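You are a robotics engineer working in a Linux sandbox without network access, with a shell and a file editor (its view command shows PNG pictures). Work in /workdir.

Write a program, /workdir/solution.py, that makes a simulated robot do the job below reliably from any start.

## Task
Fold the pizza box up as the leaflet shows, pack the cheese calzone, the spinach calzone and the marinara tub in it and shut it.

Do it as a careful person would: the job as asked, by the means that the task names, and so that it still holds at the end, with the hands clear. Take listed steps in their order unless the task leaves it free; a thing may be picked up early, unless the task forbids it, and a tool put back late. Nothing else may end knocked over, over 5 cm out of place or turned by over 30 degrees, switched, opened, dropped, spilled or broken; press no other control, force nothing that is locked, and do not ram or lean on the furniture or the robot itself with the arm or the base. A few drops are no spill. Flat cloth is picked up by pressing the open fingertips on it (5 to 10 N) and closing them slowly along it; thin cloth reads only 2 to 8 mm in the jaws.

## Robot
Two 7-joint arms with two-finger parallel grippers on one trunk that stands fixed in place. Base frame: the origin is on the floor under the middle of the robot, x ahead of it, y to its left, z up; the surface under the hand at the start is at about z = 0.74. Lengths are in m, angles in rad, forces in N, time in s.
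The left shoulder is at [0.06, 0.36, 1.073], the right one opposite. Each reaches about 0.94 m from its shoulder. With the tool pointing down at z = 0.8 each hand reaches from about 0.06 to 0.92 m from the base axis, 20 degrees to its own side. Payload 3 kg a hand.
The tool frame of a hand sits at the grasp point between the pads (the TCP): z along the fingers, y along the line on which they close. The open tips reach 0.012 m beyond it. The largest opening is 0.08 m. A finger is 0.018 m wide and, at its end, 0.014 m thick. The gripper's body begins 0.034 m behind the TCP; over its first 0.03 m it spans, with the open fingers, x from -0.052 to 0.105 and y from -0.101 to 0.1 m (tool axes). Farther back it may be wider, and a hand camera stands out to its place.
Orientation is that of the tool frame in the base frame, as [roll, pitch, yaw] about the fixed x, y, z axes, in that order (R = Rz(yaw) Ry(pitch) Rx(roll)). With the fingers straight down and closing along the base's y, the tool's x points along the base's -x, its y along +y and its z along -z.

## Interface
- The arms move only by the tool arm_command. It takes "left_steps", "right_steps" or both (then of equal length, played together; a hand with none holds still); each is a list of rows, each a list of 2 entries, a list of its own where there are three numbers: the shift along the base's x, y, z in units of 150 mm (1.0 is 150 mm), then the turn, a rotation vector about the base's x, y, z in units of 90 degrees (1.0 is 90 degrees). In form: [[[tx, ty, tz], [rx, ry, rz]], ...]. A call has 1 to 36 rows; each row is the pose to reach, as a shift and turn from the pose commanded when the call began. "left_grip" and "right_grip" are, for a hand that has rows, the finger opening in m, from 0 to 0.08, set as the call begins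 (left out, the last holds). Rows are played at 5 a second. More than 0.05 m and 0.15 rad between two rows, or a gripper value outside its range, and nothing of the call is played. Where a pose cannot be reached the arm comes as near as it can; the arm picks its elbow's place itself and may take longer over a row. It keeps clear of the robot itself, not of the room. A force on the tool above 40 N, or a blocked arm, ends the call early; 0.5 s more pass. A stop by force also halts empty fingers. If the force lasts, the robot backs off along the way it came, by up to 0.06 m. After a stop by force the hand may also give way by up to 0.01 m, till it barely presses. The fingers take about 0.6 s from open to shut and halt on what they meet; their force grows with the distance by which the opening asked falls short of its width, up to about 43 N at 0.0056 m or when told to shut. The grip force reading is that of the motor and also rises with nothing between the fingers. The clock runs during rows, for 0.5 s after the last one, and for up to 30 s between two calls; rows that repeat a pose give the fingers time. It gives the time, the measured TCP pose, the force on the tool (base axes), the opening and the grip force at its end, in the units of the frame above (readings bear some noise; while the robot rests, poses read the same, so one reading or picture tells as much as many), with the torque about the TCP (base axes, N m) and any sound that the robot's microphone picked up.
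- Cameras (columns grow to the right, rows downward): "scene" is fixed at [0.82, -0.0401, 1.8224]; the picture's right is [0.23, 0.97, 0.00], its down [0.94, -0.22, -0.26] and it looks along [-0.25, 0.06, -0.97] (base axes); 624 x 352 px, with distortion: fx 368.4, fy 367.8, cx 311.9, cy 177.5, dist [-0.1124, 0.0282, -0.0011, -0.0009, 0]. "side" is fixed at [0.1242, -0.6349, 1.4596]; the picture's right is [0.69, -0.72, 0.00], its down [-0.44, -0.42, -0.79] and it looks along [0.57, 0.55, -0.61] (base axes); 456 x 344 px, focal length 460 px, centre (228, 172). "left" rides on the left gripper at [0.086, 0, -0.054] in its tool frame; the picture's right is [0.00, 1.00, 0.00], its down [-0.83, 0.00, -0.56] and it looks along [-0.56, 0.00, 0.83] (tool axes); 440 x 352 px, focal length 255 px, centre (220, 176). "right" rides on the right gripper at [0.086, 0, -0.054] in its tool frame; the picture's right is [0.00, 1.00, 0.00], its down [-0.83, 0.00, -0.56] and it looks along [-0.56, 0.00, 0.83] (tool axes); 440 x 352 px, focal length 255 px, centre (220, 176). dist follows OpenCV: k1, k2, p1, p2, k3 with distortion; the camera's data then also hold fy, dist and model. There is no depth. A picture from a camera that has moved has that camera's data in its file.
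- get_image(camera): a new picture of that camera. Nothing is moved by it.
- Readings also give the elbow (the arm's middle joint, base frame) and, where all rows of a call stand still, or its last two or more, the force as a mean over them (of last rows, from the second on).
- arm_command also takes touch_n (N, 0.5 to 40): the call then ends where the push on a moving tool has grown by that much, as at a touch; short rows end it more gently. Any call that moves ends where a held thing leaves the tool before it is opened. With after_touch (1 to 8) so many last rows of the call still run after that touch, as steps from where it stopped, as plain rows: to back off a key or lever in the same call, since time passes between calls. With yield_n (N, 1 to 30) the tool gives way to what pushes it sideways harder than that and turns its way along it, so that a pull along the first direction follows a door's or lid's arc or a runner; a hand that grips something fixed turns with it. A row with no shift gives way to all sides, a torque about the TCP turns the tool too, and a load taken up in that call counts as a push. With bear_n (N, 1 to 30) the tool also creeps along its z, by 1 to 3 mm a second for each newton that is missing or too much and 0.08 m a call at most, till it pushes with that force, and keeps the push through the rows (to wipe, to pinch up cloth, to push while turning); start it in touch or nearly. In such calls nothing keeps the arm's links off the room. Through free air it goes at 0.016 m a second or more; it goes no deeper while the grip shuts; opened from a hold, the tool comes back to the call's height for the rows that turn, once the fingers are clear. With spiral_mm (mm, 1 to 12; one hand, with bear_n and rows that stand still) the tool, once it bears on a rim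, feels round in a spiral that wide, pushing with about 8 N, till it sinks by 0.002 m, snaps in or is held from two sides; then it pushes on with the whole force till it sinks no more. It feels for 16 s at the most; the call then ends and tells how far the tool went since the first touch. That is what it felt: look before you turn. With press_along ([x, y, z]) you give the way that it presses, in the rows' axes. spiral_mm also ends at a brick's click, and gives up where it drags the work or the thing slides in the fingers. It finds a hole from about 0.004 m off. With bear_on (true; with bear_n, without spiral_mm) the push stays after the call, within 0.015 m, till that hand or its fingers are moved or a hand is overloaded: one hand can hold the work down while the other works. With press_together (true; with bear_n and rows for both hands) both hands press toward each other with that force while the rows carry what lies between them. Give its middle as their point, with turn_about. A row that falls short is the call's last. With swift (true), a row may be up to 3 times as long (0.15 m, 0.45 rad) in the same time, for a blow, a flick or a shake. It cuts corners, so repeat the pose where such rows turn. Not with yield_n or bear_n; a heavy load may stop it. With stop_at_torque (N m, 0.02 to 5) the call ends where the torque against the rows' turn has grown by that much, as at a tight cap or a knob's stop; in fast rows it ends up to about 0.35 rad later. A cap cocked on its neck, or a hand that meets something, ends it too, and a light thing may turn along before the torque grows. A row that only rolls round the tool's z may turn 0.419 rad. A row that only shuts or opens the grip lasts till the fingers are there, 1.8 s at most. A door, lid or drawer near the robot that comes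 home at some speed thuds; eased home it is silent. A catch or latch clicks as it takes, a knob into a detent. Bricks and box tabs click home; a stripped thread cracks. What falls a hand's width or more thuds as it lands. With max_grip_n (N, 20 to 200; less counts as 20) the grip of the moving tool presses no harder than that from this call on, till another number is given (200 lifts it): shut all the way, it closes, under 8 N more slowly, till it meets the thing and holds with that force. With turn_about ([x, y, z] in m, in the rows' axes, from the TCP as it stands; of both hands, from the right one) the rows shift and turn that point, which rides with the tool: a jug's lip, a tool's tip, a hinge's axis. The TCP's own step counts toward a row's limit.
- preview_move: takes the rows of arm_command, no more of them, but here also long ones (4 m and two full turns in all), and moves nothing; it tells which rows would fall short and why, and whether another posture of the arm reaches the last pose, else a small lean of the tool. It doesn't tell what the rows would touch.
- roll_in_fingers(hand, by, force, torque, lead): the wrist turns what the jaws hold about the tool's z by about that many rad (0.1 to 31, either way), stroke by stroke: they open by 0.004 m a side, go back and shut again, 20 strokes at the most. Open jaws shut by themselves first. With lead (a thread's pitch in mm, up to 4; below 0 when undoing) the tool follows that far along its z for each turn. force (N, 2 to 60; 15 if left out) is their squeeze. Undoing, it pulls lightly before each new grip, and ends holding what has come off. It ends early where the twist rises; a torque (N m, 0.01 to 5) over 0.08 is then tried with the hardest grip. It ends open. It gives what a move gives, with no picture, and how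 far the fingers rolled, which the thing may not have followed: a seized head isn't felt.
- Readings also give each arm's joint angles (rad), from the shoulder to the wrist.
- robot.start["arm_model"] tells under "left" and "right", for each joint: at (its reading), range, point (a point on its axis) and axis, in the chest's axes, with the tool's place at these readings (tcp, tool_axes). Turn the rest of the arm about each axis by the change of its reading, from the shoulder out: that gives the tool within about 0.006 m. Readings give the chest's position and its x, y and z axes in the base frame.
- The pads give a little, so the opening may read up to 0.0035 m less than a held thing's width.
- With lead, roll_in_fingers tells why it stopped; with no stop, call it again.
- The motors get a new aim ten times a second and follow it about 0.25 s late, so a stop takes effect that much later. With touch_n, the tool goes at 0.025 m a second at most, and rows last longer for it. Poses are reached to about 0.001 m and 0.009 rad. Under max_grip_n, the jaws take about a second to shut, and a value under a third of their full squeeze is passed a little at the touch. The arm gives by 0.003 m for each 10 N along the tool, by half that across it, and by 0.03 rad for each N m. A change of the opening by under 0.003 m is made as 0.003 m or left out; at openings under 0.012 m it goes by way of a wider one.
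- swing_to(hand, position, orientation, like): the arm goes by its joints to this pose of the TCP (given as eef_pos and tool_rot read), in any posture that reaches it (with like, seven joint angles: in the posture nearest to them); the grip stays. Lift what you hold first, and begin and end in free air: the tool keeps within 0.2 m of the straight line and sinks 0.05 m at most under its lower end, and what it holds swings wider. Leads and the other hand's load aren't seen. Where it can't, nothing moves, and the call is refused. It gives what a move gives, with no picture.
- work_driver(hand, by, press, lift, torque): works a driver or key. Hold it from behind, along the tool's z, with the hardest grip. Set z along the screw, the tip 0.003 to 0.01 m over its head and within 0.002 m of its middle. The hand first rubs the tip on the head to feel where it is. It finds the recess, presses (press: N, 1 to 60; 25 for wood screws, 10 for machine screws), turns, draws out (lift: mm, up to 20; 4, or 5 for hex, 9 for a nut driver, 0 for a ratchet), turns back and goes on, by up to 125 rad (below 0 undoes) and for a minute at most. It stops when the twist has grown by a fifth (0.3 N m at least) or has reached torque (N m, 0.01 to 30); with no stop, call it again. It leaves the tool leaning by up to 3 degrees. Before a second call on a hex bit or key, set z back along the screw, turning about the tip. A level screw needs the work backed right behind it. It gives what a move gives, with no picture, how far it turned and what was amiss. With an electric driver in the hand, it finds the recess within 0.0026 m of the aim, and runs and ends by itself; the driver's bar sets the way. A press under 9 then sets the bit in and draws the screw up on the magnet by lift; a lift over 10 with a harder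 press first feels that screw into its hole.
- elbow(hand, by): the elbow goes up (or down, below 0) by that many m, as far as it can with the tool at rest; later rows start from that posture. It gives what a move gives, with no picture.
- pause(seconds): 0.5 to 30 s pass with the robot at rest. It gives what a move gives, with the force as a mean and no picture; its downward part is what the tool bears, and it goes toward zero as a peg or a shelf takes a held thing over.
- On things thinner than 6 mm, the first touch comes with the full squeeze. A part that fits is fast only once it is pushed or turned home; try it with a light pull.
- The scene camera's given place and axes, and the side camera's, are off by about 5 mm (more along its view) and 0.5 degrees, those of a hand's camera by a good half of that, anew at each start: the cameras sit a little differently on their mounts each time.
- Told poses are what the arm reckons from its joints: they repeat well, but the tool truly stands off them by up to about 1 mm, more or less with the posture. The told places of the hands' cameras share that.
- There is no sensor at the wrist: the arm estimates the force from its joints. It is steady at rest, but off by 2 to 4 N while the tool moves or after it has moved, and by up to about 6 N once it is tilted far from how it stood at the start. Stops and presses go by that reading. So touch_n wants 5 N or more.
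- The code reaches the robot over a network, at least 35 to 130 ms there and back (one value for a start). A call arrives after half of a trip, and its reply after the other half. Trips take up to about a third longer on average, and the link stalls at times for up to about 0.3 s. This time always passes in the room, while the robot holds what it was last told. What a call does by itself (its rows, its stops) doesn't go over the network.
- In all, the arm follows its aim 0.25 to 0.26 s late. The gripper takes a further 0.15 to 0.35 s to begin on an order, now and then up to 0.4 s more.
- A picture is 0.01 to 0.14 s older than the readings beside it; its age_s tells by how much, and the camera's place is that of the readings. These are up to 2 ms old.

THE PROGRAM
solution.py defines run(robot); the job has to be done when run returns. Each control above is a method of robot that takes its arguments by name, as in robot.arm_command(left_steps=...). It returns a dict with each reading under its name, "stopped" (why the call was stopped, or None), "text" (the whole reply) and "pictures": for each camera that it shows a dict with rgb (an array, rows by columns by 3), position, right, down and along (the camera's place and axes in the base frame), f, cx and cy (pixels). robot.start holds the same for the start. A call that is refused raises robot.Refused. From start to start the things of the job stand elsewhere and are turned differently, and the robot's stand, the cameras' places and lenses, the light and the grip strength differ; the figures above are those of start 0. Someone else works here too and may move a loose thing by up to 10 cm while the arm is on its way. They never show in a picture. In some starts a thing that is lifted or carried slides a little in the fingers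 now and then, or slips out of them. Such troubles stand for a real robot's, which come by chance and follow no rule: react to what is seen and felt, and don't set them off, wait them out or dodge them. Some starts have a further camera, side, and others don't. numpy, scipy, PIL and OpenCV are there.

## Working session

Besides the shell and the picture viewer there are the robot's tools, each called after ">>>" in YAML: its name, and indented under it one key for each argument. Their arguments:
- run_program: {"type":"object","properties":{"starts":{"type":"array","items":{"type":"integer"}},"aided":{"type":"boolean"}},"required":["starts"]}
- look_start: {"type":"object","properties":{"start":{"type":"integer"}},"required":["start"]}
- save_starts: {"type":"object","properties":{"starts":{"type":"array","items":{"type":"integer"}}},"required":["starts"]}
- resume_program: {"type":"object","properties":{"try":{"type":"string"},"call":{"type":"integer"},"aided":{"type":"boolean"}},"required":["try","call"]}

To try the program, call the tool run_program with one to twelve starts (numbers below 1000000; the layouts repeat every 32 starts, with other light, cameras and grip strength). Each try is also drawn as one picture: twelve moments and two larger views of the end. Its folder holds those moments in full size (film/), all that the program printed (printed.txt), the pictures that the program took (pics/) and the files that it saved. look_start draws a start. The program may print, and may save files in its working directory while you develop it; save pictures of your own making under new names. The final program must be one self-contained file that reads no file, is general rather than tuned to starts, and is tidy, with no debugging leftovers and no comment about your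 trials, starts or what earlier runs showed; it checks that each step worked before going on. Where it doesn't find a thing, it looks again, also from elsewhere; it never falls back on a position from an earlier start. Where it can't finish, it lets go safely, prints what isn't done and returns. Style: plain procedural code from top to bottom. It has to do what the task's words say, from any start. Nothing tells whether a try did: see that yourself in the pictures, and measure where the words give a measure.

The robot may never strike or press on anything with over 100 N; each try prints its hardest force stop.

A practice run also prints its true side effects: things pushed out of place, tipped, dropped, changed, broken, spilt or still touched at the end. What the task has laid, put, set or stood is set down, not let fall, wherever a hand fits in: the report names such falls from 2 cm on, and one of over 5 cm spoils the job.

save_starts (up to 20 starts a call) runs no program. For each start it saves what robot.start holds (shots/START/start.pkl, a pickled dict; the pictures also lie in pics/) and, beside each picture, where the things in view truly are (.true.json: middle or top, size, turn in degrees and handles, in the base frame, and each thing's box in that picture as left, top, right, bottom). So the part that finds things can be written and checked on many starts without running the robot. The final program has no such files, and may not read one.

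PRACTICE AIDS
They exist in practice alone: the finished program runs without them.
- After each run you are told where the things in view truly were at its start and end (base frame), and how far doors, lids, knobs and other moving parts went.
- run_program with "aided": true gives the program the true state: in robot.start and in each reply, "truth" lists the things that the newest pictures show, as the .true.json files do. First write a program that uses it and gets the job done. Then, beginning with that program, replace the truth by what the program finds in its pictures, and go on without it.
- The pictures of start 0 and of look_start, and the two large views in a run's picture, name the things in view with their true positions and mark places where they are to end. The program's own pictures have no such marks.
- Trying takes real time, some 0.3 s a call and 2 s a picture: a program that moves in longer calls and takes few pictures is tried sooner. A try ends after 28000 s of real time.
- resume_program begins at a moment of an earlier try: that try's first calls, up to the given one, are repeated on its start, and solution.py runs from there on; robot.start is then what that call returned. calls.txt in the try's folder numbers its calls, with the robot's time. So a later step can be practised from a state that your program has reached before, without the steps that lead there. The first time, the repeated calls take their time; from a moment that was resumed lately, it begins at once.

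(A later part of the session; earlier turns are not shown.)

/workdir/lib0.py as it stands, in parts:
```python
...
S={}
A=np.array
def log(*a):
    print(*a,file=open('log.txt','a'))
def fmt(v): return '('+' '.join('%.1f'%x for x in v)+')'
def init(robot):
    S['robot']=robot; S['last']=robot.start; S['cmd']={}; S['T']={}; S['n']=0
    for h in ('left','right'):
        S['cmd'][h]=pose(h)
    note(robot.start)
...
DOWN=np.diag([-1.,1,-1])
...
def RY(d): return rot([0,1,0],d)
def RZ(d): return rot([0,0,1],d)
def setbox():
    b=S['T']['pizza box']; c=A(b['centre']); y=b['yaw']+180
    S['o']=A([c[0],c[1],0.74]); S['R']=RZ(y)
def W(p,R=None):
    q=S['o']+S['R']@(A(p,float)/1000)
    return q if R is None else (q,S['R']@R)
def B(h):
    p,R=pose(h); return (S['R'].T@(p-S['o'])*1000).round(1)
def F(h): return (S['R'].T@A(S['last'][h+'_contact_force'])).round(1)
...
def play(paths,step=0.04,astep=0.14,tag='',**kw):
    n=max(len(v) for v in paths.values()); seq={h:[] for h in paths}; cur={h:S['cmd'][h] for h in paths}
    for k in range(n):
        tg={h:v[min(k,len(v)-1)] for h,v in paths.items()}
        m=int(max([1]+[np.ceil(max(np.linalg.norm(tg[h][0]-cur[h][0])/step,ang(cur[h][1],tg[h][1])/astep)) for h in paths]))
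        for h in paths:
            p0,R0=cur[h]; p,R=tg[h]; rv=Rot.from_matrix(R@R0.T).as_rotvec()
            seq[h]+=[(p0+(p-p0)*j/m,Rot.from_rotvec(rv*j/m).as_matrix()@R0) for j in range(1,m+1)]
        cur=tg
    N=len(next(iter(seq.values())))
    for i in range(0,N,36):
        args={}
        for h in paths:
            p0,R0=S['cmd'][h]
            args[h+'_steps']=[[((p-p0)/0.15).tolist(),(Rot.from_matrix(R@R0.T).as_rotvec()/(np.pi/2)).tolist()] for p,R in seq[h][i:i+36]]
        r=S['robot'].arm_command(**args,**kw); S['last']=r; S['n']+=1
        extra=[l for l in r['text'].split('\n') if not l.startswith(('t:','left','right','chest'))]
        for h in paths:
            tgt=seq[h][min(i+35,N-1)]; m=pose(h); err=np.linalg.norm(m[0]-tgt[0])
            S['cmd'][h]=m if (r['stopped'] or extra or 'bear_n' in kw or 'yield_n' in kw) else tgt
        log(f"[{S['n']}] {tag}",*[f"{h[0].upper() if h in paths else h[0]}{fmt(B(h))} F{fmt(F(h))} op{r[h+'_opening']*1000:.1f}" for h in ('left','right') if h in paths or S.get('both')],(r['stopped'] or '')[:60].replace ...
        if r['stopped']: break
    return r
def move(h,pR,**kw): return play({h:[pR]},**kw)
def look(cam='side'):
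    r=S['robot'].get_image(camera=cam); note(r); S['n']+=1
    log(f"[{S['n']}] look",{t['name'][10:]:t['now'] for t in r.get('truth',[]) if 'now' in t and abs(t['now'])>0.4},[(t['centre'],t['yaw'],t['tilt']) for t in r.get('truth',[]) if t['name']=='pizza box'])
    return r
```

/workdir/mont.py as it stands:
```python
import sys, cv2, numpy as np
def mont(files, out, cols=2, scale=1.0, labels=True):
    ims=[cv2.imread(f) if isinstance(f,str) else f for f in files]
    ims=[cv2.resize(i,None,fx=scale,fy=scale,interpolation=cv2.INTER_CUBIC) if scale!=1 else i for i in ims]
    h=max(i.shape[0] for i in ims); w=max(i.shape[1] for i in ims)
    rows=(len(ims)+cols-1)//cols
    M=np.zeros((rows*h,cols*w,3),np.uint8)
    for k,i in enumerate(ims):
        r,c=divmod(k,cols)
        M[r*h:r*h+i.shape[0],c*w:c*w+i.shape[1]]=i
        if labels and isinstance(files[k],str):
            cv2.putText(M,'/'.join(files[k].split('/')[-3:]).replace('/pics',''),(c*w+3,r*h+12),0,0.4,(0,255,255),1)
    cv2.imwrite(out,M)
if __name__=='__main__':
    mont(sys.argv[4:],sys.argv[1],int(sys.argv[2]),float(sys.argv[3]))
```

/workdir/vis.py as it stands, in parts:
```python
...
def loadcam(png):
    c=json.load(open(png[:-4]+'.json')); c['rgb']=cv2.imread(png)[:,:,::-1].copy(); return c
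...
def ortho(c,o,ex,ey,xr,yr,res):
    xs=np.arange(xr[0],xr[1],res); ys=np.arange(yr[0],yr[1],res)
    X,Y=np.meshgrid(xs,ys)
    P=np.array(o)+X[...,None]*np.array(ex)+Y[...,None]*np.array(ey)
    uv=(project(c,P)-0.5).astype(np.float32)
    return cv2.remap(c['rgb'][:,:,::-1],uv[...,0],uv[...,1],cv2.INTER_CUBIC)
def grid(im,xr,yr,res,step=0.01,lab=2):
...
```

View /workdir/runs/008_start0/film.png

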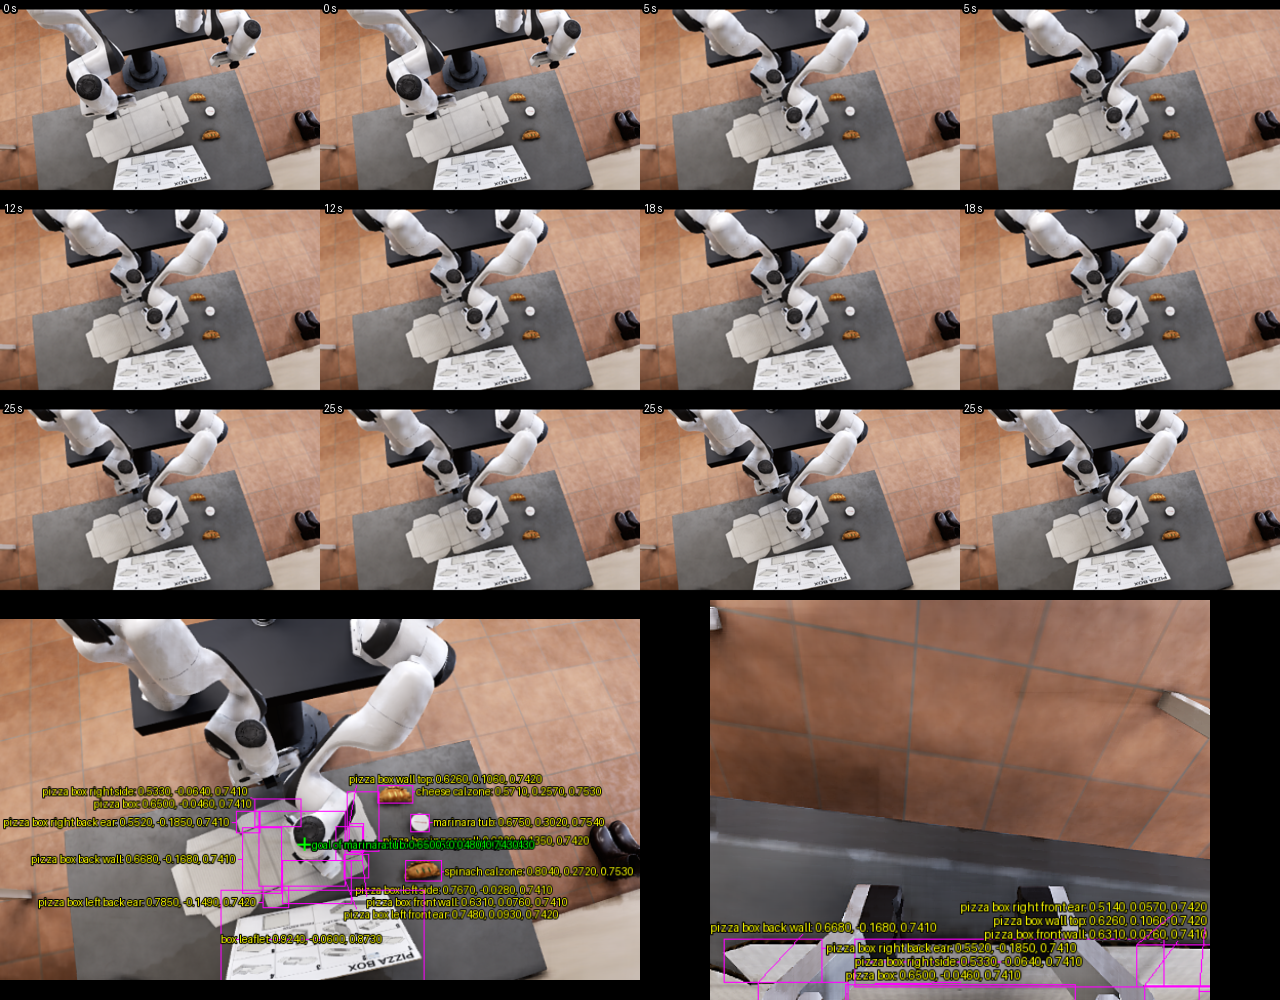

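```bash
cd /workdir && cat lib0.py > solution.py; cat >> solution.py <<'E'
def run(robot):
    init(robot); setbox()
    R0=RZ(90)@DOWN
    def P(beta,w,dz=0,xi=-78,Y=-20):
        # inner finger's inner tip corner at (xi, 3+dz); beta lifts the outer finger
        R=RY(beta)
        return W(A([xi,Y,3+dz])+R@A([-w/2,0,12]),R@R0)
    move('right',P(-2,72,100),right_grip=0.072)
    move('right',P(-2,72,10))
    move('right',P(-2,72,-10),touch_n=6)
    dz=B('right')[2]-S['R'].T@(P(-2,72)[0]-S['o'])@A([0,0,1000]); log('dz',dz)
    play({'right':[P(-2,72,dz-5)]*4},step=0.003)
    look('right')
    play({'right':[P(-2,62,dz-5)]*5},right_grip=0.062); log(S['last']['right_finger_force'])
    look('right')
    for b in (3,8,14,20,26):
        play({'right':[P(b,62,dz-5)]},astep=0.04); log(S['last']['right_finger_force'])
        look('right')
    play({'right':[P(b,78,dz-5)]*4},right_grip=0.078)
    look('right')
    play({'right':[P(b,78,60)]})
    look('right')
E
```

```text
(no output)
```

>>> run_program:
  starts: [0]
  aided: true

```text
start 0: the program ran to its end; ended at 18 s after 21 calls; force stops 0; side effects: none; picture: runs/009_start0/film.png
truly, at the start (base frame, m): pizza box middle [0.648, -0.045, 0.741], turned -171.0 degrees; cheese calzone middle [0.571, 0.257, 0.753], turned 79.0 degrees; pizza box inside top [0.649, -0.047, 0.743], turned -171.0 degrees; spinach calzone middle [0.804, 0.272, 0.753], turned 83.0 degrees; marinara tub middle [0.675, 0.302, 0.754], turned -108.0 degrees; pizza box back wall middle [0.667, -0.167, 0.741], turned to -0.0 degrees (shut 90.0, open 0.0); pizza box right back ear middle [0.55, -0.184, 0.741], turned to 0.0 degrees (shut 90.0, open 0.0); pizza box lid middle [0.685, -0.283, 0.741],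 turned to 0.0 degrees (shut 90.0, open 0.0); pizza box right lid wing middle [0.579, -0.303, 0.741], turned to 0.0 degrees (shut 90.0, open 0.0); pizza box right side middle [0.532, -0.063, 0.741], turned to 0.0 degrees (shut 90.0, open 0.0); pizza box inner wall middle [0.621, 0.136, 0.741], turned to -0.0 degrees (shut 90.0, open 0.0); pizza box left back ear middle [0.784, -0.148, 0.741], turned to 0.0 degrees (shut 90.0, open 0.0); pizza box left lid wing middle [0.792, -0.27, 0.741], turned to 0.0 degrees (shut 90.0, open 0.0); pizza box wall top middle [0.625, 0.107, 0.741], turned to -0.0 degrees (shut 90.0, open 0.0); pizza box left side middle [0.765, -0.027, 0.741], turned to 0.0 degrees (shut 90.0, open 0.0); pizza box lid flap middle [0.702, -0.395, 0.741], turned to 0.0 degrees (shut 90.0, open 0.0)
truly, at the end (base frame, m): pizza box middle [0.652, -0.044, 0.742], turned -171.0 degrees; cheese calzone middle [0.571, 0.257, 0.753], turned 79.0 degrees; pizza box inside top [0.653, -0.046, 0.743], turned -171.0 degrees; spinach calzone middle [0.804, 0.272, 0.753], turned 83.0 degrees; marinara tub middle [0.675, 0.302, 0.754], turned -108.0 degrees; pizza box right side middle [0.536, -0.062, 0.742], turned to 0.3 degrees (shut 90.0, open 0.0); pizza box right back ear middle [0.554, -0.183, 0.742], turned to 0.2 degrees (shut 90.0, open 0.0); pizza box right front ear middle [0.517, 0.059, 0.742], turned to 0.1 degrees (shut 90.0, open 0.0); pizza box back wall middle [0.671, -0.166, 0.741], turned to -0.0 degrees (shut 90.0, open 0.0); pizza box front wall middle [0.634, 0.078, 0.742], turned to 0.3 degrees (shut 90.0, open 0.0); pizza box wall top middle [0.629, 0.108, 0.742], turned to -0.0 degrees (shut 90.0, open 0.0); pizza box right lid wing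 middle [0.583, -0.302, 0.742], turned to 0.0 degrees (shut 90.0, open 0.0); pizza box left side middle [0.769, -0.026, 0.742], turned to 0.0 degrees (shut 90.0, open 0.0); pizza box inner wall middle [0.625, 0.137, 0.742], turned to -0.0 degrees (shut 90.0, open 0.0); pizza box lid middle [0.689, -0.282, 0.741], turned to 0.0 degrees (shut 90.0, open 0.0); pizza box left back ear middle [0.788, -0.147, 0.742], turned to 0.0 degrees (shut 90.0, open 0.0)
truly, parts that move: pizza box back wall turns from 90 (shut) to 0 (open) degrees: -0 at the start, -0 to 0.1 on the way, -0 at the end; pizza box right back ear turns from 90 (shut) to 0 (open) degrees: 0 at the start, 0 to 0.2 on the way, 0.2 at the end; pizza box lid turns from 90 (shut) to 0 (open) degrees: 0 at the start, -0.2 to 0 on the way, 0 at the end; pizza box right lid wing turns from 90 (shut) to 0 (open) degrees: 0 at the start, 0 to 0 on the way, 0 at the end; pizza box right side turns from 90 (shut) to 0 (open) degrees: 0 at the start, 0 to 5 on the way, 0.3 at the end; pizza box inner wall turns from 90 (shut) to 0 (open) degrees: -0 at the start, -0 to -0 on the way, -0 at the end; pizza box left back ear turns from 90 (shut) to 0 (open) degrees: 0 at the start, 0 to 0 on the way, 0 at the end; pizza box left lid wing turns from 90 (shut) to 0 (open) degrees: 0 at the start, 0 to 0 on the way, 0 at the end
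```

```bash
cd /workdir && d=$(ls -d runs/* | tail -1); cat $d/log.txt | cut -c1-225; python3 mont.py pics/a.png 4 1 $(ls $d/pics/*.png | grep -v 000_ | head -8)
```

```text
[1]  R(-114.3 -20.3 113.9) F(-0.5 -0.6 0.8) op71.9  
[2]  R(-114.0 -20.4 23.9) F(-1.0 -0.7 0.1) op71.9  
[3]  R(-114.5 -20.0 14.0) F(-1.6 -0.7 0.4) op71.9 stopped in row 1 (right hand): touch 
dz 0.2636919570608729
[4]  R(-114.3 -19.7 13.8) F(-3.2 -0.2 11.2) op72.3  
[5] look {} [([0.649, -0.045, 0.741], -171.0, 0)]
[6]  R(-109.6 -19.6 13.9) F(-3.4 -0.9 10.8) op63.0  
3.1
[7] look {} [([0.652, -0.044, 0.741], -171.0, 0)]
[8]  R(-108.2 -19.7 16.1) F(-5.2 -0.8 10.9) op62.7  
2.3
[9] look {'right side': 5.0} [([0.652, -0.044, 0.741], -171.0, 0)]
[10]  R(-106.4 -19.5 19.4) F(-2.6 -1.2 11.1) op61.7  
0.1
[11] look {} [([0.652, -0.044, 0.741], -171.0, 0)]
[12]  R(-104.4 -19.6 23.2) F(-3.8 -1.5 14.3) op61.4  
0.0
[13] look {} [([0.652, -0.044, 0.741], -171.0, 0)]
[14]  R(-101.7 -19.4 26.8) F(-4.7 -3.8 16.8) op61.1  
0.0
[15] look {} [([0.652, -0.044, 0.741], -171.0, 0)]
[16]  R(-98.5 -19.4 30.6) F(-5.1 -2.8 19.2) op60.7  
0.1
[17] look {} [([0.652, -0.044, 0.741], -171.0, 0)]
[18]  R(-104.5 -19.2 33.4) F(-2.8 -0.7 18.5) op76.6  
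[19] look {} [([0.654, -0.043, 0.741], -171.0, 0)]
[20]  R(-108.0 -20.9 90.4) F(-0.7 -1.1 0.1) op77.9  
[21] look {} [([0.652, -0.044, 0.742], -171.0, 0)]
```

View /workdir/pics/a.png

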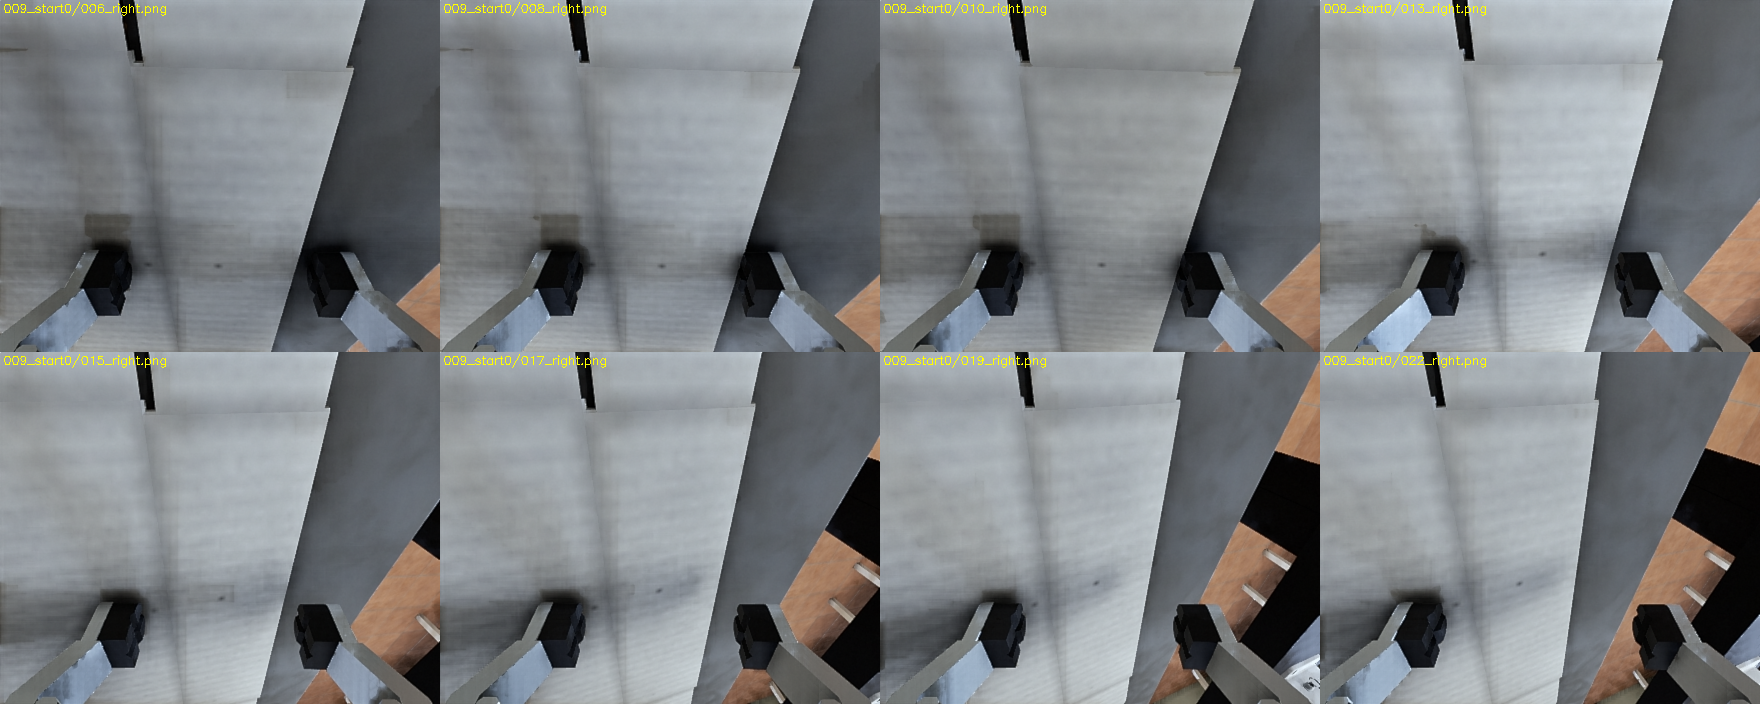

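```bash
cd /workdir && cat lib0.py > solution.py; cat >> solution.py <<'E'
def run(robot):
    init(robot); setbox()
    R0=RZ(90)@DOWN
    def P(beta,w,dz=0,xi=-62,Y=-20):
        # inner finger's back tip corner at (xi, 3+dz); beta lifts the outer finger
        R=RY(beta)
        return W(A([xi,Y,3+dz])+R@A([-w/2-13,0,12]),R@R0)
    move('right',P(-2,76,100),right_grip=0.076)
    move('right',P(-2,76,10))
    move('right',P(-2,76,-10),touch_n=6)
    dz=B('right')[2]-S['R'].T@(P(-2,76)[0]-S['o'])@A([0,0,1000]); log('dz',dz)
    dz-=9
    play({'right':[P(-2,76,dz)]*4},step=0.003)
    w=76
    for w in (70,67,64,61):
        play({'right':[P(-2,w,dz)]*3},right_grip=w/1000); log(S['last']['right_finger_force'])
        if S['last']['right_finger_force']>9: break
    look('right')
    for b in (3,8,14,20,26):
        play({'right':[P(b,w,dz)]},astep=0.04); log(S['last']['right_finger_force'])
        if S['last']['right_finger_force']<6:
            w-=3.1; play({'right':[P(b,w,dz)]*2},right_grip=w/1000); log(S['last']['right_finger_force'])
        look('right')
    for k in range(3):
        w-=5; play({'right':[P(b,w,dz)]*2},right_grip=w/1000); log(S['last']['right_finger_force'])
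        look('right')
    play({'right':[P(b,78,dz)]*4},right_grip=0.078)
    look('right')
    play({'right':[P(b,78,60)]})
    look('right')
E
```

```text
(no output)
```

>>> run_program:
  starts: [0]
  aided: true

```text
start 0: the program ran to its end; ended at 32 s after 34 calls; force stops 7, the hardest at 61 N; side effects: none; picture: runs/010_start0/film.png
truly, at the start (base frame, m): pizza box middle [0.648, -0.045, 0.741], turned -171.0 degrees; cheese calzone middle [0.571, 0.257, 0.753], turned 79.0 degrees; pizza box inside top [0.649, -0.047, 0.743], turned -171.0 degrees; spinach calzone middle [0.804, 0.272, 0.753], turned 83.0 degrees; marinara tub middle [0.675, 0.302, 0.754], turned -108.0 degrees; pizza box back wall middle [0.667, -0.167, 0.741], turned to -0.0 degrees (shut 90.0, open 0.0); pizza box right back ear middle [0.55, -0.184, 0.741], turned to 0.0 degrees (shut 90.0, open 0.0); pizza box lid middle [0.685, -0.283, 0.741], turned to 0.0 degrees (shut 90.0, open 0.0); pizza box right lid wing middle [0.579, -0.303, 0.741], turned to 0.0 degrees (shut 90.0, open 0.0); pizza box right side middle [0.532, -0.063, 0.741], turned to 0.0 degrees (shut 90.0, open 0.0); pizza box inner wall middle [0.621, 0.136, 0.741], turned to -0.0 degrees (shut 90.0, open 0.0); pizza box left back ear middle [0.784, -0.148, 0.741], turned to 0.0 degrees (shut 90.0, open 0.0); pizza box left lid wing middle [0.792, -0.27, 0.741], turned to 0.0 degrees (shut 90.0, open 0.0); pizza box wall top middle [0.625, 0.107, 0.741], turned to -0.0 degrees (shut 90.0, open 0.0); pizza box left side middle [0.765, -0.027, 0.741], turned to 0.0 degrees (shut 90.0, open 0.0); pizza box lid flap middle [0.702, -0.395, 0.741], turned to 0.0 degrees (shut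 90.0, open 0.0)
truly, at the end (base frame, m): pizza box middle [0.65, -0.047, 0.741], turned -172.0 degrees; cheese calzone middle [0.571, 0.257, 0.753], turned 79.0 degrees; pizza box inside top [0.651, -0.048, 0.743], turned -172.0 degrees; spinach calzone middle [0.804, 0.272, 0.753], turned 83.0 degrees; marinara tub middle [0.675, 0.302, 0.754], turned -108.0 degrees; pizza box right side middle [0.533, -0.062, 0.742], turned to 1.2 degrees (shut 90.0, open 0.0); pizza box right back ear middle [0.55, -0.184, 0.742], turned to 0.5 degrees (shut 90.0, open 0.0); pizza box right front ear middle [0.517, 0.059, 0.742], turned to 0.6 degrees (shut 90.0, open 0.0); pizza box back wall middle [0.667, -0.169, 0.741], turned to -0.0 degrees (shut 90.0, open 0.0); pizza box front wall middle [0.634, 0.075, 0.742], turned to 0.2 degrees (shut 90.0, open 0.0); pizza box wall top middle [0.63, 0.105, 0.742], turned to -0.0 degrees (shut 90.0, open 0.0); pizza box right lid wing middle [0.576, -0.304, 0.742], turned to 0.3 degrees (shut 90.0, open 0.0); pizza box left side middle [0.767, -0.031, 0.742], turned to 0.2 degrees (shut 90.0, open 0.0); pizza box inner wall middle [0.626, 0.134, 0.742], turned to 0.0 degrees (shut 90.0, open 0.0); pizza box lid middle [0.682, -0.286, 0.741], turned to 0.0 degrees (shut 90.0, open 0.0); pizza box left back ear middle [0.783, -0.153, 0.742], turned to 0.2 degrees (shut 90.0, open 0.0)
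truly, parts that move: pizza box back wall turns from 90 (shut) to 0 (open) degrees: -0 at the start, -0 to 0.2 on the way, -0 at the end; pizza box right back ear turns from 90 (shut) to 0 (open) degrees: 0 at the start, 0 to 0.5 on the way, 0.5 at the end; pizza box lid turns from 90 (shut) to 0 (open) degrees: 0 at the start, -0.2 to 0 on the way, 0 at the end; pizza box right lid wing turns from 90 (shut) to 0 (open) degrees: 0 at the start, 0 to 0.3 on the way, 0.3 at the end; pizza box right side turns from 90 (shut) to 0 (open) degrees: 0 at the start, 0 to 1.2 on the way, 1.2 at the end; pizza box inner wall turns from 90 (shut) to 0 (open) degrees: -0 at the start, -0 to -0 on the way, 0 at the end; pizza box left back ear turns from 90 (shut) to 0 (open) degrees: 0 at the start, 0 to 0.2 on the way, 0.2 at the end; pizza box left lid wing turns from 90 (shut) to 0 (open) degrees: 0 at the start, 0 to 0 on the way, 0 at the end
```

```bash
cd /workdir && d=$(ls -d runs/* | tail -1); cat $d/log.txt | cut -c1-225
```

```text
[1]  R(-113.7 -20.1 113.1) F(-0.7 -0.6 0.7) op75.9  
[2]  R(-113.5 -20.6 23.4) F(-1.0 -0.6 0.5) op75.9  
[3]  R(-113.7 -20.6 13.7) F(-1.5 -0.6 0.5) op75.9 stopped in row 1 (right hand): touch 
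dz 0.48718440759838266
[4]  R(-113.5 -20.5 13.5) F(-10.1 -5.6 22.8) op76.2  
[5]  R(-111.3 -19.6 13.9) F(-1.9 -1.2 3.1) op70.0 stopped in row 3 (right hand): the force on the tool passed  ['stops so far: 1, the hardest at 40 N']
0.0
[6]  R(-109.5 -19.1 13.7) F(-12.4 -2.7 23.3) op68.6  ['stops so far: 1, the hardest at 40 N']
5.8
[7]  R(-108.7 -18.6 14.0) F(-3.0 0.4 6.4) op77.9 stopped in row 2 (right hand): the force on the tool passed  ['stops so far: 2, the hardest at 55 N']
0.1
[8]  R(-107.8 -19.0 13.7) F(-12.8 -1.9 27.8) op62.4  ['stops so far: 2, the hardest at 55 N']
4.9
[9] look {'right side': 0.5} [([0.654, -0.043, 0.741], -172.0, 0)]
[10]  R(-101.0 -18.7 15.0) F(-4.2 -1.4 6.2) op61.1 stopped in row 3 (right hand): the force on the tool passed  ['stops so far: 3, the hardest at 55 N']
0.2
[11]  R(-99.5 -18.6 16.0) F(0.9 -0.1 17.9) op58.4  ['stops so far: 3, the hardest at 55 N']
0.8
[12] look {'right side': 1.1} [([0.661, -0.042, 0.741], -172.0, 0)]
[13]  R(-98.1 -18.9 18.4) F(3.3 0.3 29.2) op58.4  ['stops so far: 3, the hardest at 55 N']
0.4
[14]  R(-97.1 -18.7 19.0) F(-2.6 -1.0 6.6) op53.8 stopped in row 2 (right hand): the force on the tool passed  ['stops so far: 4, the hardest at 55 N']
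0.0
[15] look {'right side': 1.1} [([0.659, -0.043, 0.741], -172.0, 0)]
[16]  R(-94.6 -19.1 22.2) F(-1.8 0.7 17.4) op53.8  ['stops so far: 4, the hardest at 55 N']
0.1
[17]  R(-93.4 -19.2 21.0) F(0.1 0.7 28.7) op50.2  ['stops so far: 4, the hardest at 55 N']
0.0
[18] look {'right side': 1.1} [([0.659, -0.043, 0.741], -172.0, 0)]
[19]  R(-91.2 -19.1 24.2) F(4.2 1.1 39.4) op49.8  ['stops so far: 4, the hardest at 55 N']
0.1
[20]  R(-90.3 -18.7 25.7) F(-1.7 -0.7 7.9) op50.5 stopped in row 2 (right hand): the force on the tool passed  ['stops so far: 5, the hardest at 55 N']
0.1
[21] look {'right side': 1.1} [([0.66, -0.043, 0.741], -172.0, 0)]
[22]  R(-86.6 -18.7 28.0) F(-3.9 -0.4 24.7) op49.5  ['stops so far: 5, the hardest at 55 N']
0.0
[23]  R(-84.8 -18.5 26.4) F(-0.5 2.3 35.5) op44.2  ['stops so far: 5, the hardest at 55 N']
0.0
[24] look {'right side': 1.1} [([0.659, -0.043, 0.741], -172.0, 0)]
[25]  R(-82.9 -18.0 29.3) F(-0.3 -2.1 17.9) op51.2 stopped in row 2 (right hand): the force on the tool passed  ['stops so far: 6, the hardest at 55 N']
0.0
[26] look {'right side': 1.1} [([0.662, -0.043, 0.741], -173.0, 0)]
[27]  R(-82.0 -18.7 24.5) F(-1.5 2.7 26.7) op34.0  ['stops so far: 6, the hardest at 55 N']
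0.1
[28] look {'right side': 1.1} [([0.659, -0.043, 0.741], -173.0, 0)]
[29]  R(-79.8 -18.5 23.3) F(-2.5 2.3 38.9) op29.0  ['stops so far: 6, the hardest at 55 N']
0.0
[30] look {'right side': 1.1} [([0.659, -0.043, 0.741], -173.0, 0)]
[31]  R(-92.0 -21.0 28.9) F(3.6 0.0 18.5) op44.9 stopped in row 3 (right hand): the force on the tool passed  ['stops so far: 7, the hardest at 61 N']
[32] look {'right side': 1.2, 'right back ear': 0.5, 'right front ear': 0.6} [([0.652, -0.047, 0.741], -173.0, 0)]
[33]  R(-106.0 -20.6 93.1) F(-0.9 -0.8 0.2) op32.3  ['stops so far: 7, the hardest at 61 N']
[34] look {'right side': 1.2, 'right back ear': 0.5, 'right front ear': 0.6} [([0.65, -0.047, 0.741], -172.0, 0)]
```

```bash
cd /workdir && python3 - <<'E'
s=open('lib0.py').read()
s=s.replace("('t:','left','right','chest'))]","('t:','left','right','chest','stops so far'))]\n        print(S['n'],r['text'],file=open('full.txt','a'))")
s=s.replace("(r['stopped'] or extra or 'bear_n' in kw or 'yield_n' in kw)","(r['stopped'] or 'bear_n' in kw or 'yield_n' in kw or err>0.004+0.0005*np.linalg.norm(F(h)))")
s=s.replace("op{r[h+'_opening']*1000:.1f}\"","op{r[h+'_opening']*1000:.1f}/{r[h+'_finger_force']} T{fmt(10*S['R'].T@A(r[h+'_ft_torque']))}\"")
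open('lib0.py','w').write(s)
E
cat lib0.py > solution.py; cat >> solution.py <<'E'
def run(robot):
    init(robot); setbox()
    R0=RZ(90)@DOWN
    def P(beta,w,dz=0,xi=-62,Y=-20):
        # inner finger's back tip corner at (xi, 3+dz); beta lifts the outer finger
        R=RY(beta)
        return W(A([xi+dz*0.2*(dz<0),Y+dz*0.1*(dz<0),3+dz])+R@A([-w/2-13,0,12]),R@R0)
    b=-1
    move('right',P(b,76,100),right_grip=0.076)
    move('right',P(b,76,10))
    move('right',P(b,76,-10),touch_n=6)
    dz=B('right')[2]-S['R'].T@(P(b,76)[0]-S['o'])@A([0,0,1000]); log('dz',dz)
    dz-=6
    play({'right':[P(b,76,dz)]*4},step=0.003)
    w=76
    for w in (70,66,62,58):
        play({'right':[P(b,w,dz)]*3},right_grip=w/1000)
        if S['last']['right_finger_force']>8: break
    look('right')
    for b in (3,8,14,20,26):
        play({'right':[P(b,w,dz)]},astep=0.04)
        if S['last']['right_finger_force']<6:
            w-=3.1; play({'right':[P(b,w,dz)]*2},right_grip=w/1000)
        look('right')
    for k in range(2):
        w-=5; play({'right':[P(b,w,dz)]*2},right_grip=w/1000)
        look('right')
    play({'right':[P(b,78,10)]*4},right_grip=0.078)
    look('right')
    play({'right':[P(b,78,60)]})
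    look('right')
E
```

```text
(no output)
```

>>> run_program:
  starts: [0]
  aided: true

```text
start 0: the program ran to its end; ended at 31 s after 32 calls; force stops 1, the hardest at 40 N; side effects: none; picture: runs/011_start0/film.png
truly, at the start (base frame, m): pizza box middle [0.648, -0.045, 0.741], turned -171.0 degrees; cheese calzone middle [0.571, 0.257, 0.753], turned 79.0 degrees; pizza box inside top [0.649, -0.047, 0.743], turned -171.0 degrees; spinach calzone middle [0.804, 0.272, 0.753], turned 83.0 degrees; marinara tub middle [0.675, 0.302, 0.754], turned -108.0 degrees; pizza box back wall middle [0.667, -0.167, 0.741], turned to -0.0 degrees (shut 90.0, open 0.0); pizza box right back ear middle [0.55, -0.184, 0.741], turned to 0.0 degrees (shut 90.0, open 0.0); pizza box lid middle [0.685, -0.283, 0.741], turned to 0.0 degrees (shut 90.0, open 0.0); pizza box right lid wing middle [0.579, -0.303, 0.741], turned to 0.0 degrees (shut 90.0, open 0.0); pizza box right side middle [0.532, -0.063, 0.741], turned to 0.0 degrees (shut 90.0, open 0.0); pizza box inner wall middle [0.621, 0.136, 0.741], turned to -0.0 degrees (shut 90.0, open 0.0); pizza box left back ear middle [0.784, -0.148, 0.741], turned to 0.0 degrees (shut 90.0, open 0.0); pizza box left lid wing middle [0.792, -0.27, 0.741], turned to 0.0 degrees (shut 90.0, open 0.0); pizza box wall top middle [0.625, 0.107, 0.741], turned to -0.0 degrees (shut 90.0, open 0.0); pizza box left side middle [0.765, -0.027, 0.741], turned to 0.0 degrees (shut 90.0, open 0.0); pizza box lid flap middle [0.702, -0.395, 0.741], turned to 0.0 degrees (shut 90.0, open 0.0)
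truly, at the end (base frame, m): pizza box middle [0.659, -0.044, 0.742], turned -172.0 degrees; cheese calzone middle [0.571, 0.257, 0.753], turned 79.0 degrees; pizza box inside top [0.66, -0.046, 0.743], turned -172.0 degrees; spinach calzone middle [0.804, 0.272, 0.753], turned 83.0 degrees; marinara tub middle [0.675, 0.302, 0.754], turned -108.0 degrees; pizza box right side middle [0.542, -0.06, 0.742], turned to 0.5 degrees (shut 90.0, open 0.0); pizza box right back ear middle [0.558, -0.181, 0.742], turned to 0.1 degrees (shut 90.0, open 0.0); pizza box right front ear middle [0.526, 0.062, 0.742], turned to -0.0 degrees (shut 90.0, open 0.0); pizza box back wall middle [0.675, -0.167, 0.741], turned to -0.0 degrees (shut 90.0, open 0.0); pizza box front wall middle [0.643, 0.078, 0.742], turned to 0.1 degrees (shut 90.0, open 0.0); pizza box wall top middle [0.639, 0.107, 0.742], turned to -0.0 degrees (shut 90.0, open 0.0); pizza box right lid wing middle [0.584, -0.301, 0.742], turned to 0.0 degrees (shut 90.0, open 0.0); pizza box left side middle [0.776, -0.029, 0.742], turned to 0.1 degrees (shut 90.0, open 0.0); pizza box inner wall middle [0.635, 0.137, 0.742], turned to -0.0 degrees (shut 90.0, open 0.0); pizza box lid middle [0.691, -0.284, 0.741], turned to 0.0 degrees (shut 90.0, open 0.0); pizza box left back ear middle [0.792, -0.151, 0.742], turned to 0.1 degrees (shut 90.0, open 0.0)
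truly, parts that move: pizza box back wall turns from 90 (shut) to 0 (open) degrees: -0 at the start, -0 to 0.1 on the way, -0 at the end; pizza box right back ear turns from 90 (shut) to 0 (open) degrees: 0 at the start, 0 to 0.1 on the way, 0.1 at the end; pizza box lid turns from 90 (shut) to 0 (open) degrees: 0 at the start, 0 to 0 on the way, 0 at the end; pizza box right lid wing turns from 90 (shut) to 0 (open) degrees: 0 at the start, 0 to 0 on the way, 0 at the end; pizza box right side turns from 90 (shut) to 0 (open) degrees: 0 at the start, 0 to 0.5 on the way, 0.5 at the end; pizza box inner wall turns from 90 (shut) to 0 (open) degrees: -0 at the start, -0 to -0 on the way, -0 at the end; pizza box left back ear turns from 90 (shut) to 0 (open) degrees: 0 at the start, 0 to 0.1 on the way, 0.1 at the end; pizza box left lid wing turns from 90 (shut) to 0 (open) degrees: 0 at the start, 0 to 0 on the way, 0 at the end
```

```bash
cd /workdir && d=$(ls -d runs/* | tail -1); cat $d/log.txt | cut -c1-225
```

```text
[1]  R(-113.3 -20.8 113.8) F(-0.5 -0.7 0.9) op75.9/0.0 T(2.5 -0.6 -0.7)  
[2]  R(-113.4 -20.4 23.8) F(-0.9 -0.8 0.2) op75.9/0.0 T(0.4 -1.0 -0.5)  
[3]  R(-114.1 -21.3 14.4) F(-1.5 -0.6 0.2) op75.9/0.2 T(0.3 -1.1 0.1) stopped in row 1 (right hand): touch 
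dz 0.2919003864247127
[4]  R(-113.3 -20.4 13.7) F(-3.1 -3.1 10.7) op75.6/0.0 T(-0.1 -3.2 0.7)  
[5]  R(-110.7 -19.8 13.8) F(-3.4 -1.8 11.0) op69.3/0.1 T(0.3 -4.6 -0.4)  
[6]  R(-109.0 -19.3 13.7) F(-4.4 -1.2 11.2) op67.3/4.6 T(0.5 -5.1 -0.6)  
[7]  R(-107.4 -19.1 13.5) F(-6.4 -0.1 11.3) op62.0/0.1 T(-0.2 -4.1 -1.1)  
[8]  R(-107.1 -18.7 13.7) F(-1.2 -0.9 0.9) op58.1/0.1 T(2.8 -0.2 -0.2) stopped in row 2 (right hand): the force on the tool passed  
[9] look {'right side': 0.5} [([0.658, -0.043, 0.741], -172.0, 0)]
[10]  R(-103.5 -19.3 16.6) F(-3.7 0.9 9.7) op60.1/0.0 T(0.2 -4.6 0.6)  
[11]  R(-101.7 -19.8 16.1) F(-3.0 -0.6 9.7) op55.1/0.1 T(0.3 -4.2 -0.2)  
[12] look {'right side': 0.5} [([0.659, -0.044, 0.741], -173.0, 0)]
[13]  R(-100.2 -19.9 19.1) F(-1.3 -0.5 9.6) op55.1/0.0 T(1.6 -3.8 0.1)  
[14]  R(-98.6 -19.8 19.1) F(-3.1 0.2 9.0) op51.5/0.1 T(1.2 -4.1 -0.5)  
[15] look {'right side': 0.5} [([0.659, -0.044, 0.741], -173.0, 0)]
[16]  R(-96.3 -20.1 23.0) F(-1.8 0.8 9.0) op51.5/0.0 T(2.2 -3.7 -0.9)  
[17]  R(-95.4 -20.1 22.6) F(-3.7 -0.3 9.4) op48.2/0.0 T(1.5 -4.7 -1.1)  
[18] look {'right side': 0.5} [([0.659, -0.044, 0.741], -173.0, 0)]
[19]  R(-92.7 -20.0 26.0) F(-2.8 0.2 10.5) op48.2/0.1 T(1.3 -3.5 0.3)  
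[20]  R(-90.6 -20.4 25.4) F(-3.7 1.4 10.8) op44.6/0.0 T(1.0 -5.2 0.8)  
[21] look {'right side': 0.5} [([0.659, -0.044, 0.741], -173.0, 0)]
[22]  R(-87.9 -20.2 28.5) F(-3.9 1.1 9.9) op44.6/0.1 T(-0.5 -6.1 -0.7)  
[23]  R(-86.9 -20.2 27.7) F(-5.8 -0.5 11.4) op40.6/0.1 T(-0.2 -7.1 -0.5)  
[24] look {'right side': 0.5} [([0.659, -0.044, 0.741], -173.0, 0)]
[25]  R(-85.4 -20.4 27.0) F(-5.4 0.8 12.1) op37.0/0.0 T(-0.3 -4.8 0.0)  
[26] look {'right side': 0.5} [([0.659, -0.044, 0.741], -172.0, 0)]
[27]  R(-83.1 -20.4 25.9) F(-6.8 -0.0 12.4) op31.7/0.0 T(-0.5 -4.8 -0.4)  
[28] look {'right side': 0.5} [([0.659, -0.044, 0.741], -172.0, 0)]
[29]  R(-103.0 -20.5 47.2) F(-1.1 -0.3 0.6) op77.9/0.0 T(0.9 -1.6 -1.1)  
[30] look {'right side': 0.5} [([0.659, -0.044, 0.742], -172.0, 0)]
[31]  R(-103.3 -20.5 96.4) F(-1.7 -1.1 0.7) op77.9/0.0 T(1.7 -1.5 -1.9)  
[32] look {'right side': 0.5} [([0.659, -0.044, 0.742], -172.0, 0)]
```

```bash
cd /workdir && python3 - <<'E'
from vis import *
from mont import mont
ims=[]
for i in [0,1,4,7,15,16,19,21,22,25,27,31]:
    c=loadcam(f'shots/{i}/pics/000_scene.png'); xr=(-0.6,0.85); yr=(-1.15,-0.1)
    im=ortho(c,[0,0,0.74],[0,-1,0],[-1,0,0],xr,yr,0.0026)
    im=grid(im,xr,yr,0.0026,0.1,1); cv2.putText(im,str(i),(30,40),0,0.8,(255,0,255),2); ims.append(im)
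mont(ims,'pics/a.png',4)
E
```

```text
(no output)
```

View /workdir/pics/a.png

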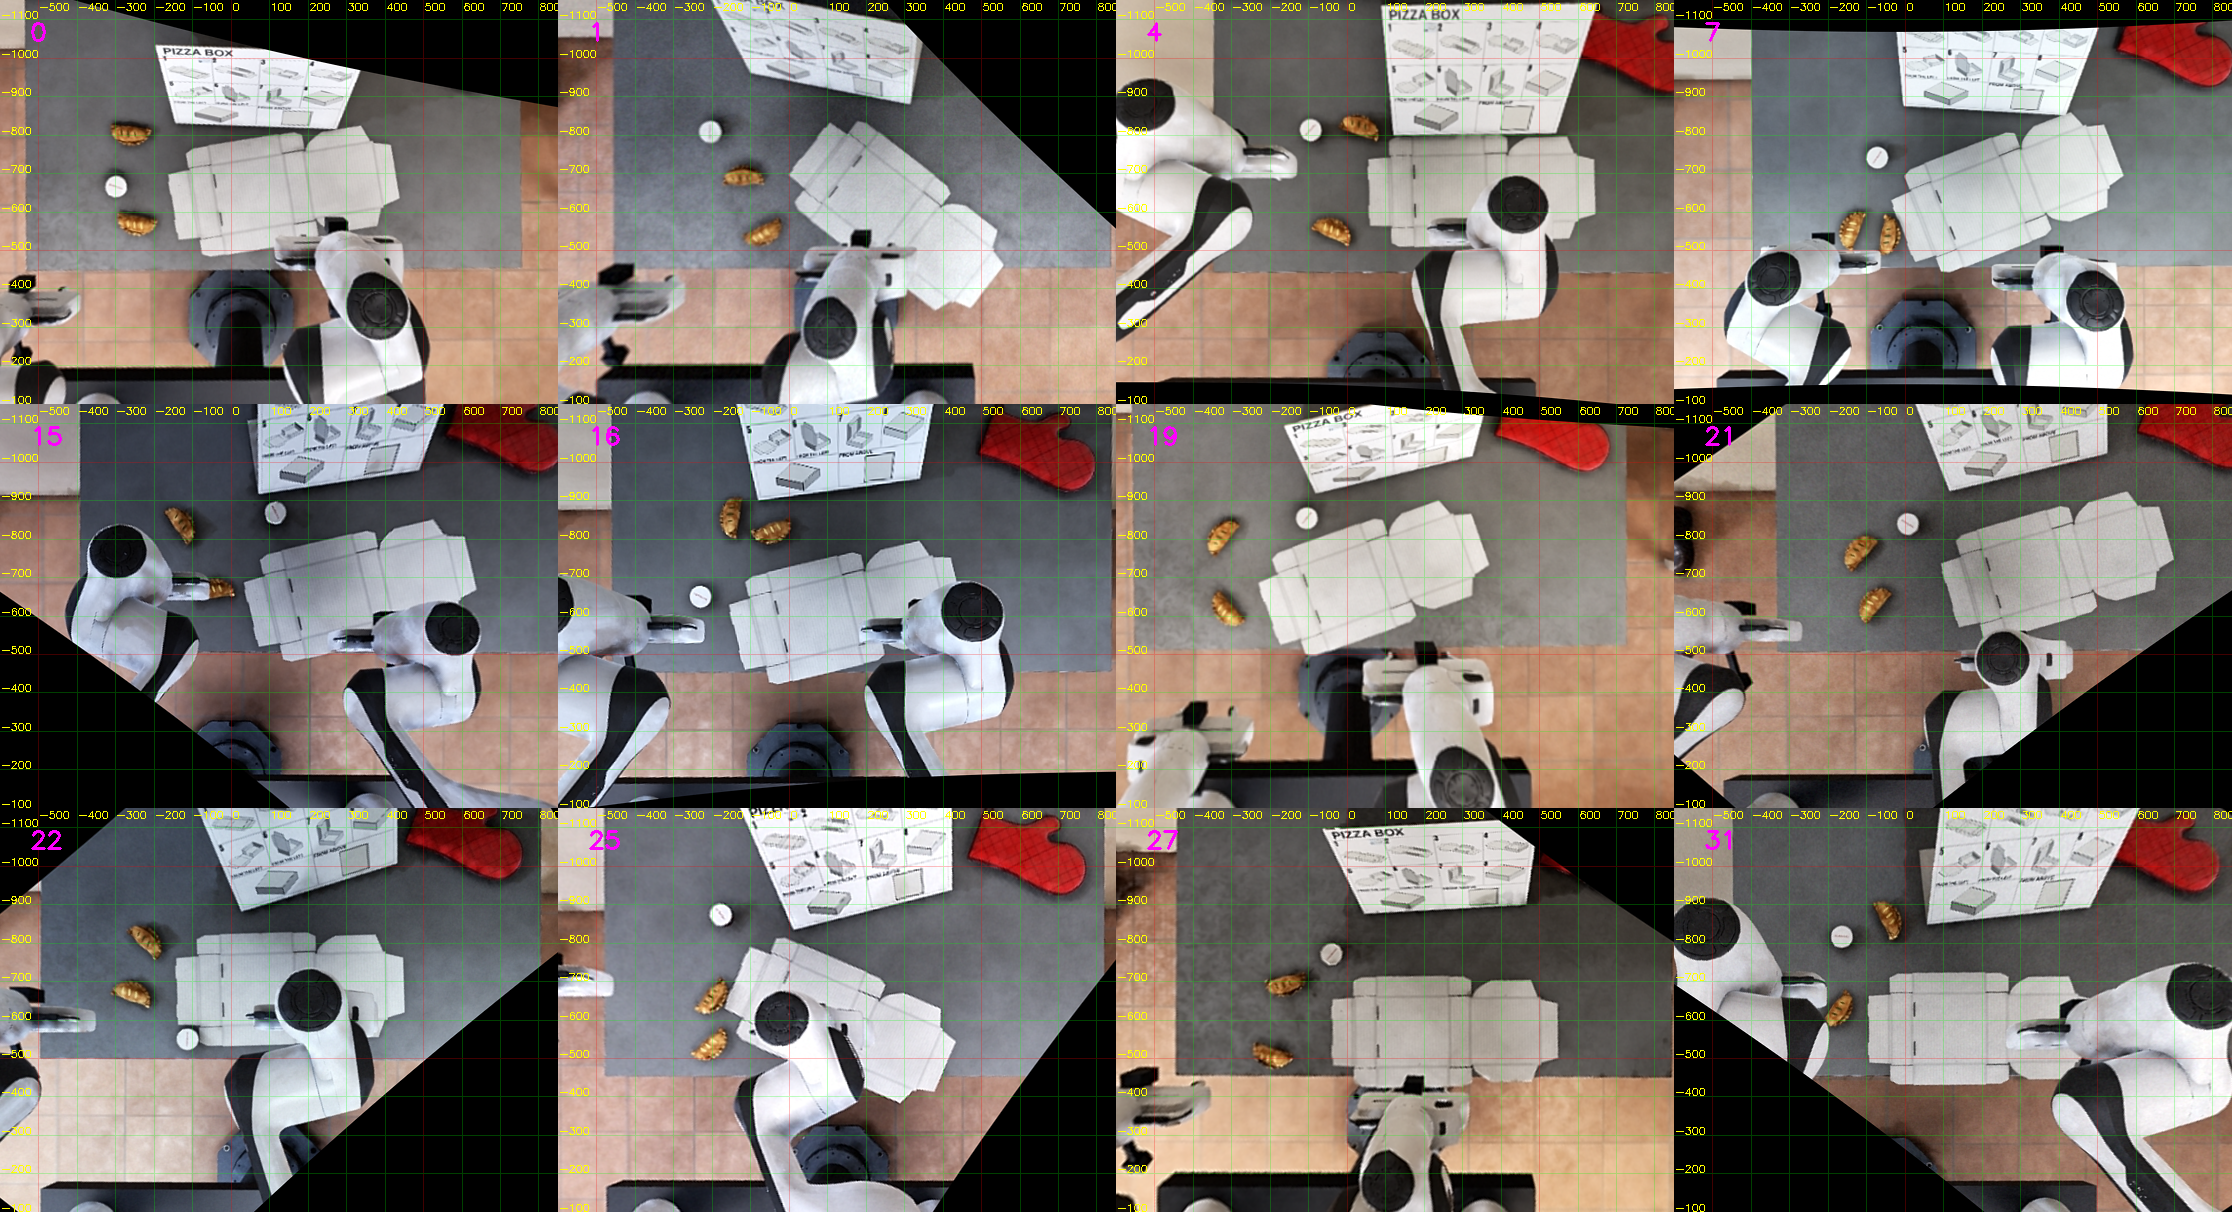

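```bash
cd /workdir
cat lib0.py > solution.py; cat >> solution.py <<'E'
def run(robot):
    init(robot); setbox()
    R0=RZ(90)@DOWN
    def P(beta,w,dz=0,xi=-68,Y=-20):
        R=RY(beta)
        return W(A([xi+dz*0.2*(dz<0),Y+dz*0.1*(dz<0),3+dz])+R@A([-w/2-13,0,12]),R@R0)
    b=-7
    move('right',P(b,72,100),right_grip=0.072)
    move('right',P(b,72,10))
    move('right',P(b,72,-10),touch_n=6)
    dz=B('right')[2]-S['R'].T@(P(b,72)[0]-S['o'])@A([0,0,1000]); log('dz',dz)
    dz=-5.5
    play({'right':[P(b,72,dz)]*4},step=0.003)
    for w in (64,61,58):
        play({'right':[P(b,w,dz)]*3},right_grip=w/1000)
        if S['last']['right_finger_force']>4: break
    look('right')
    for b in (0,8,16,24,30):
        play({'right':[P(b,w,dz)]},astep=0.06)
        if S['last']['right_finger_force']<2:
            w-=3.1; play({'right':[P(b,w,dz)]*2},right_grip=w/1000)
        look('right')
    for k in range(3):
        w-=5; play({'right':[P(b,w,dz)]*2},right_grip=w/1000)
        look('right')
    play({'right':[P(b,78,10)]*4},right_grip=0.078)
    look('right')
    play({'right':[P(0,78,80)]})
    look('right')
    robot.pause(seconds=10)
    look('right')
E
```

```text
(no output)
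```

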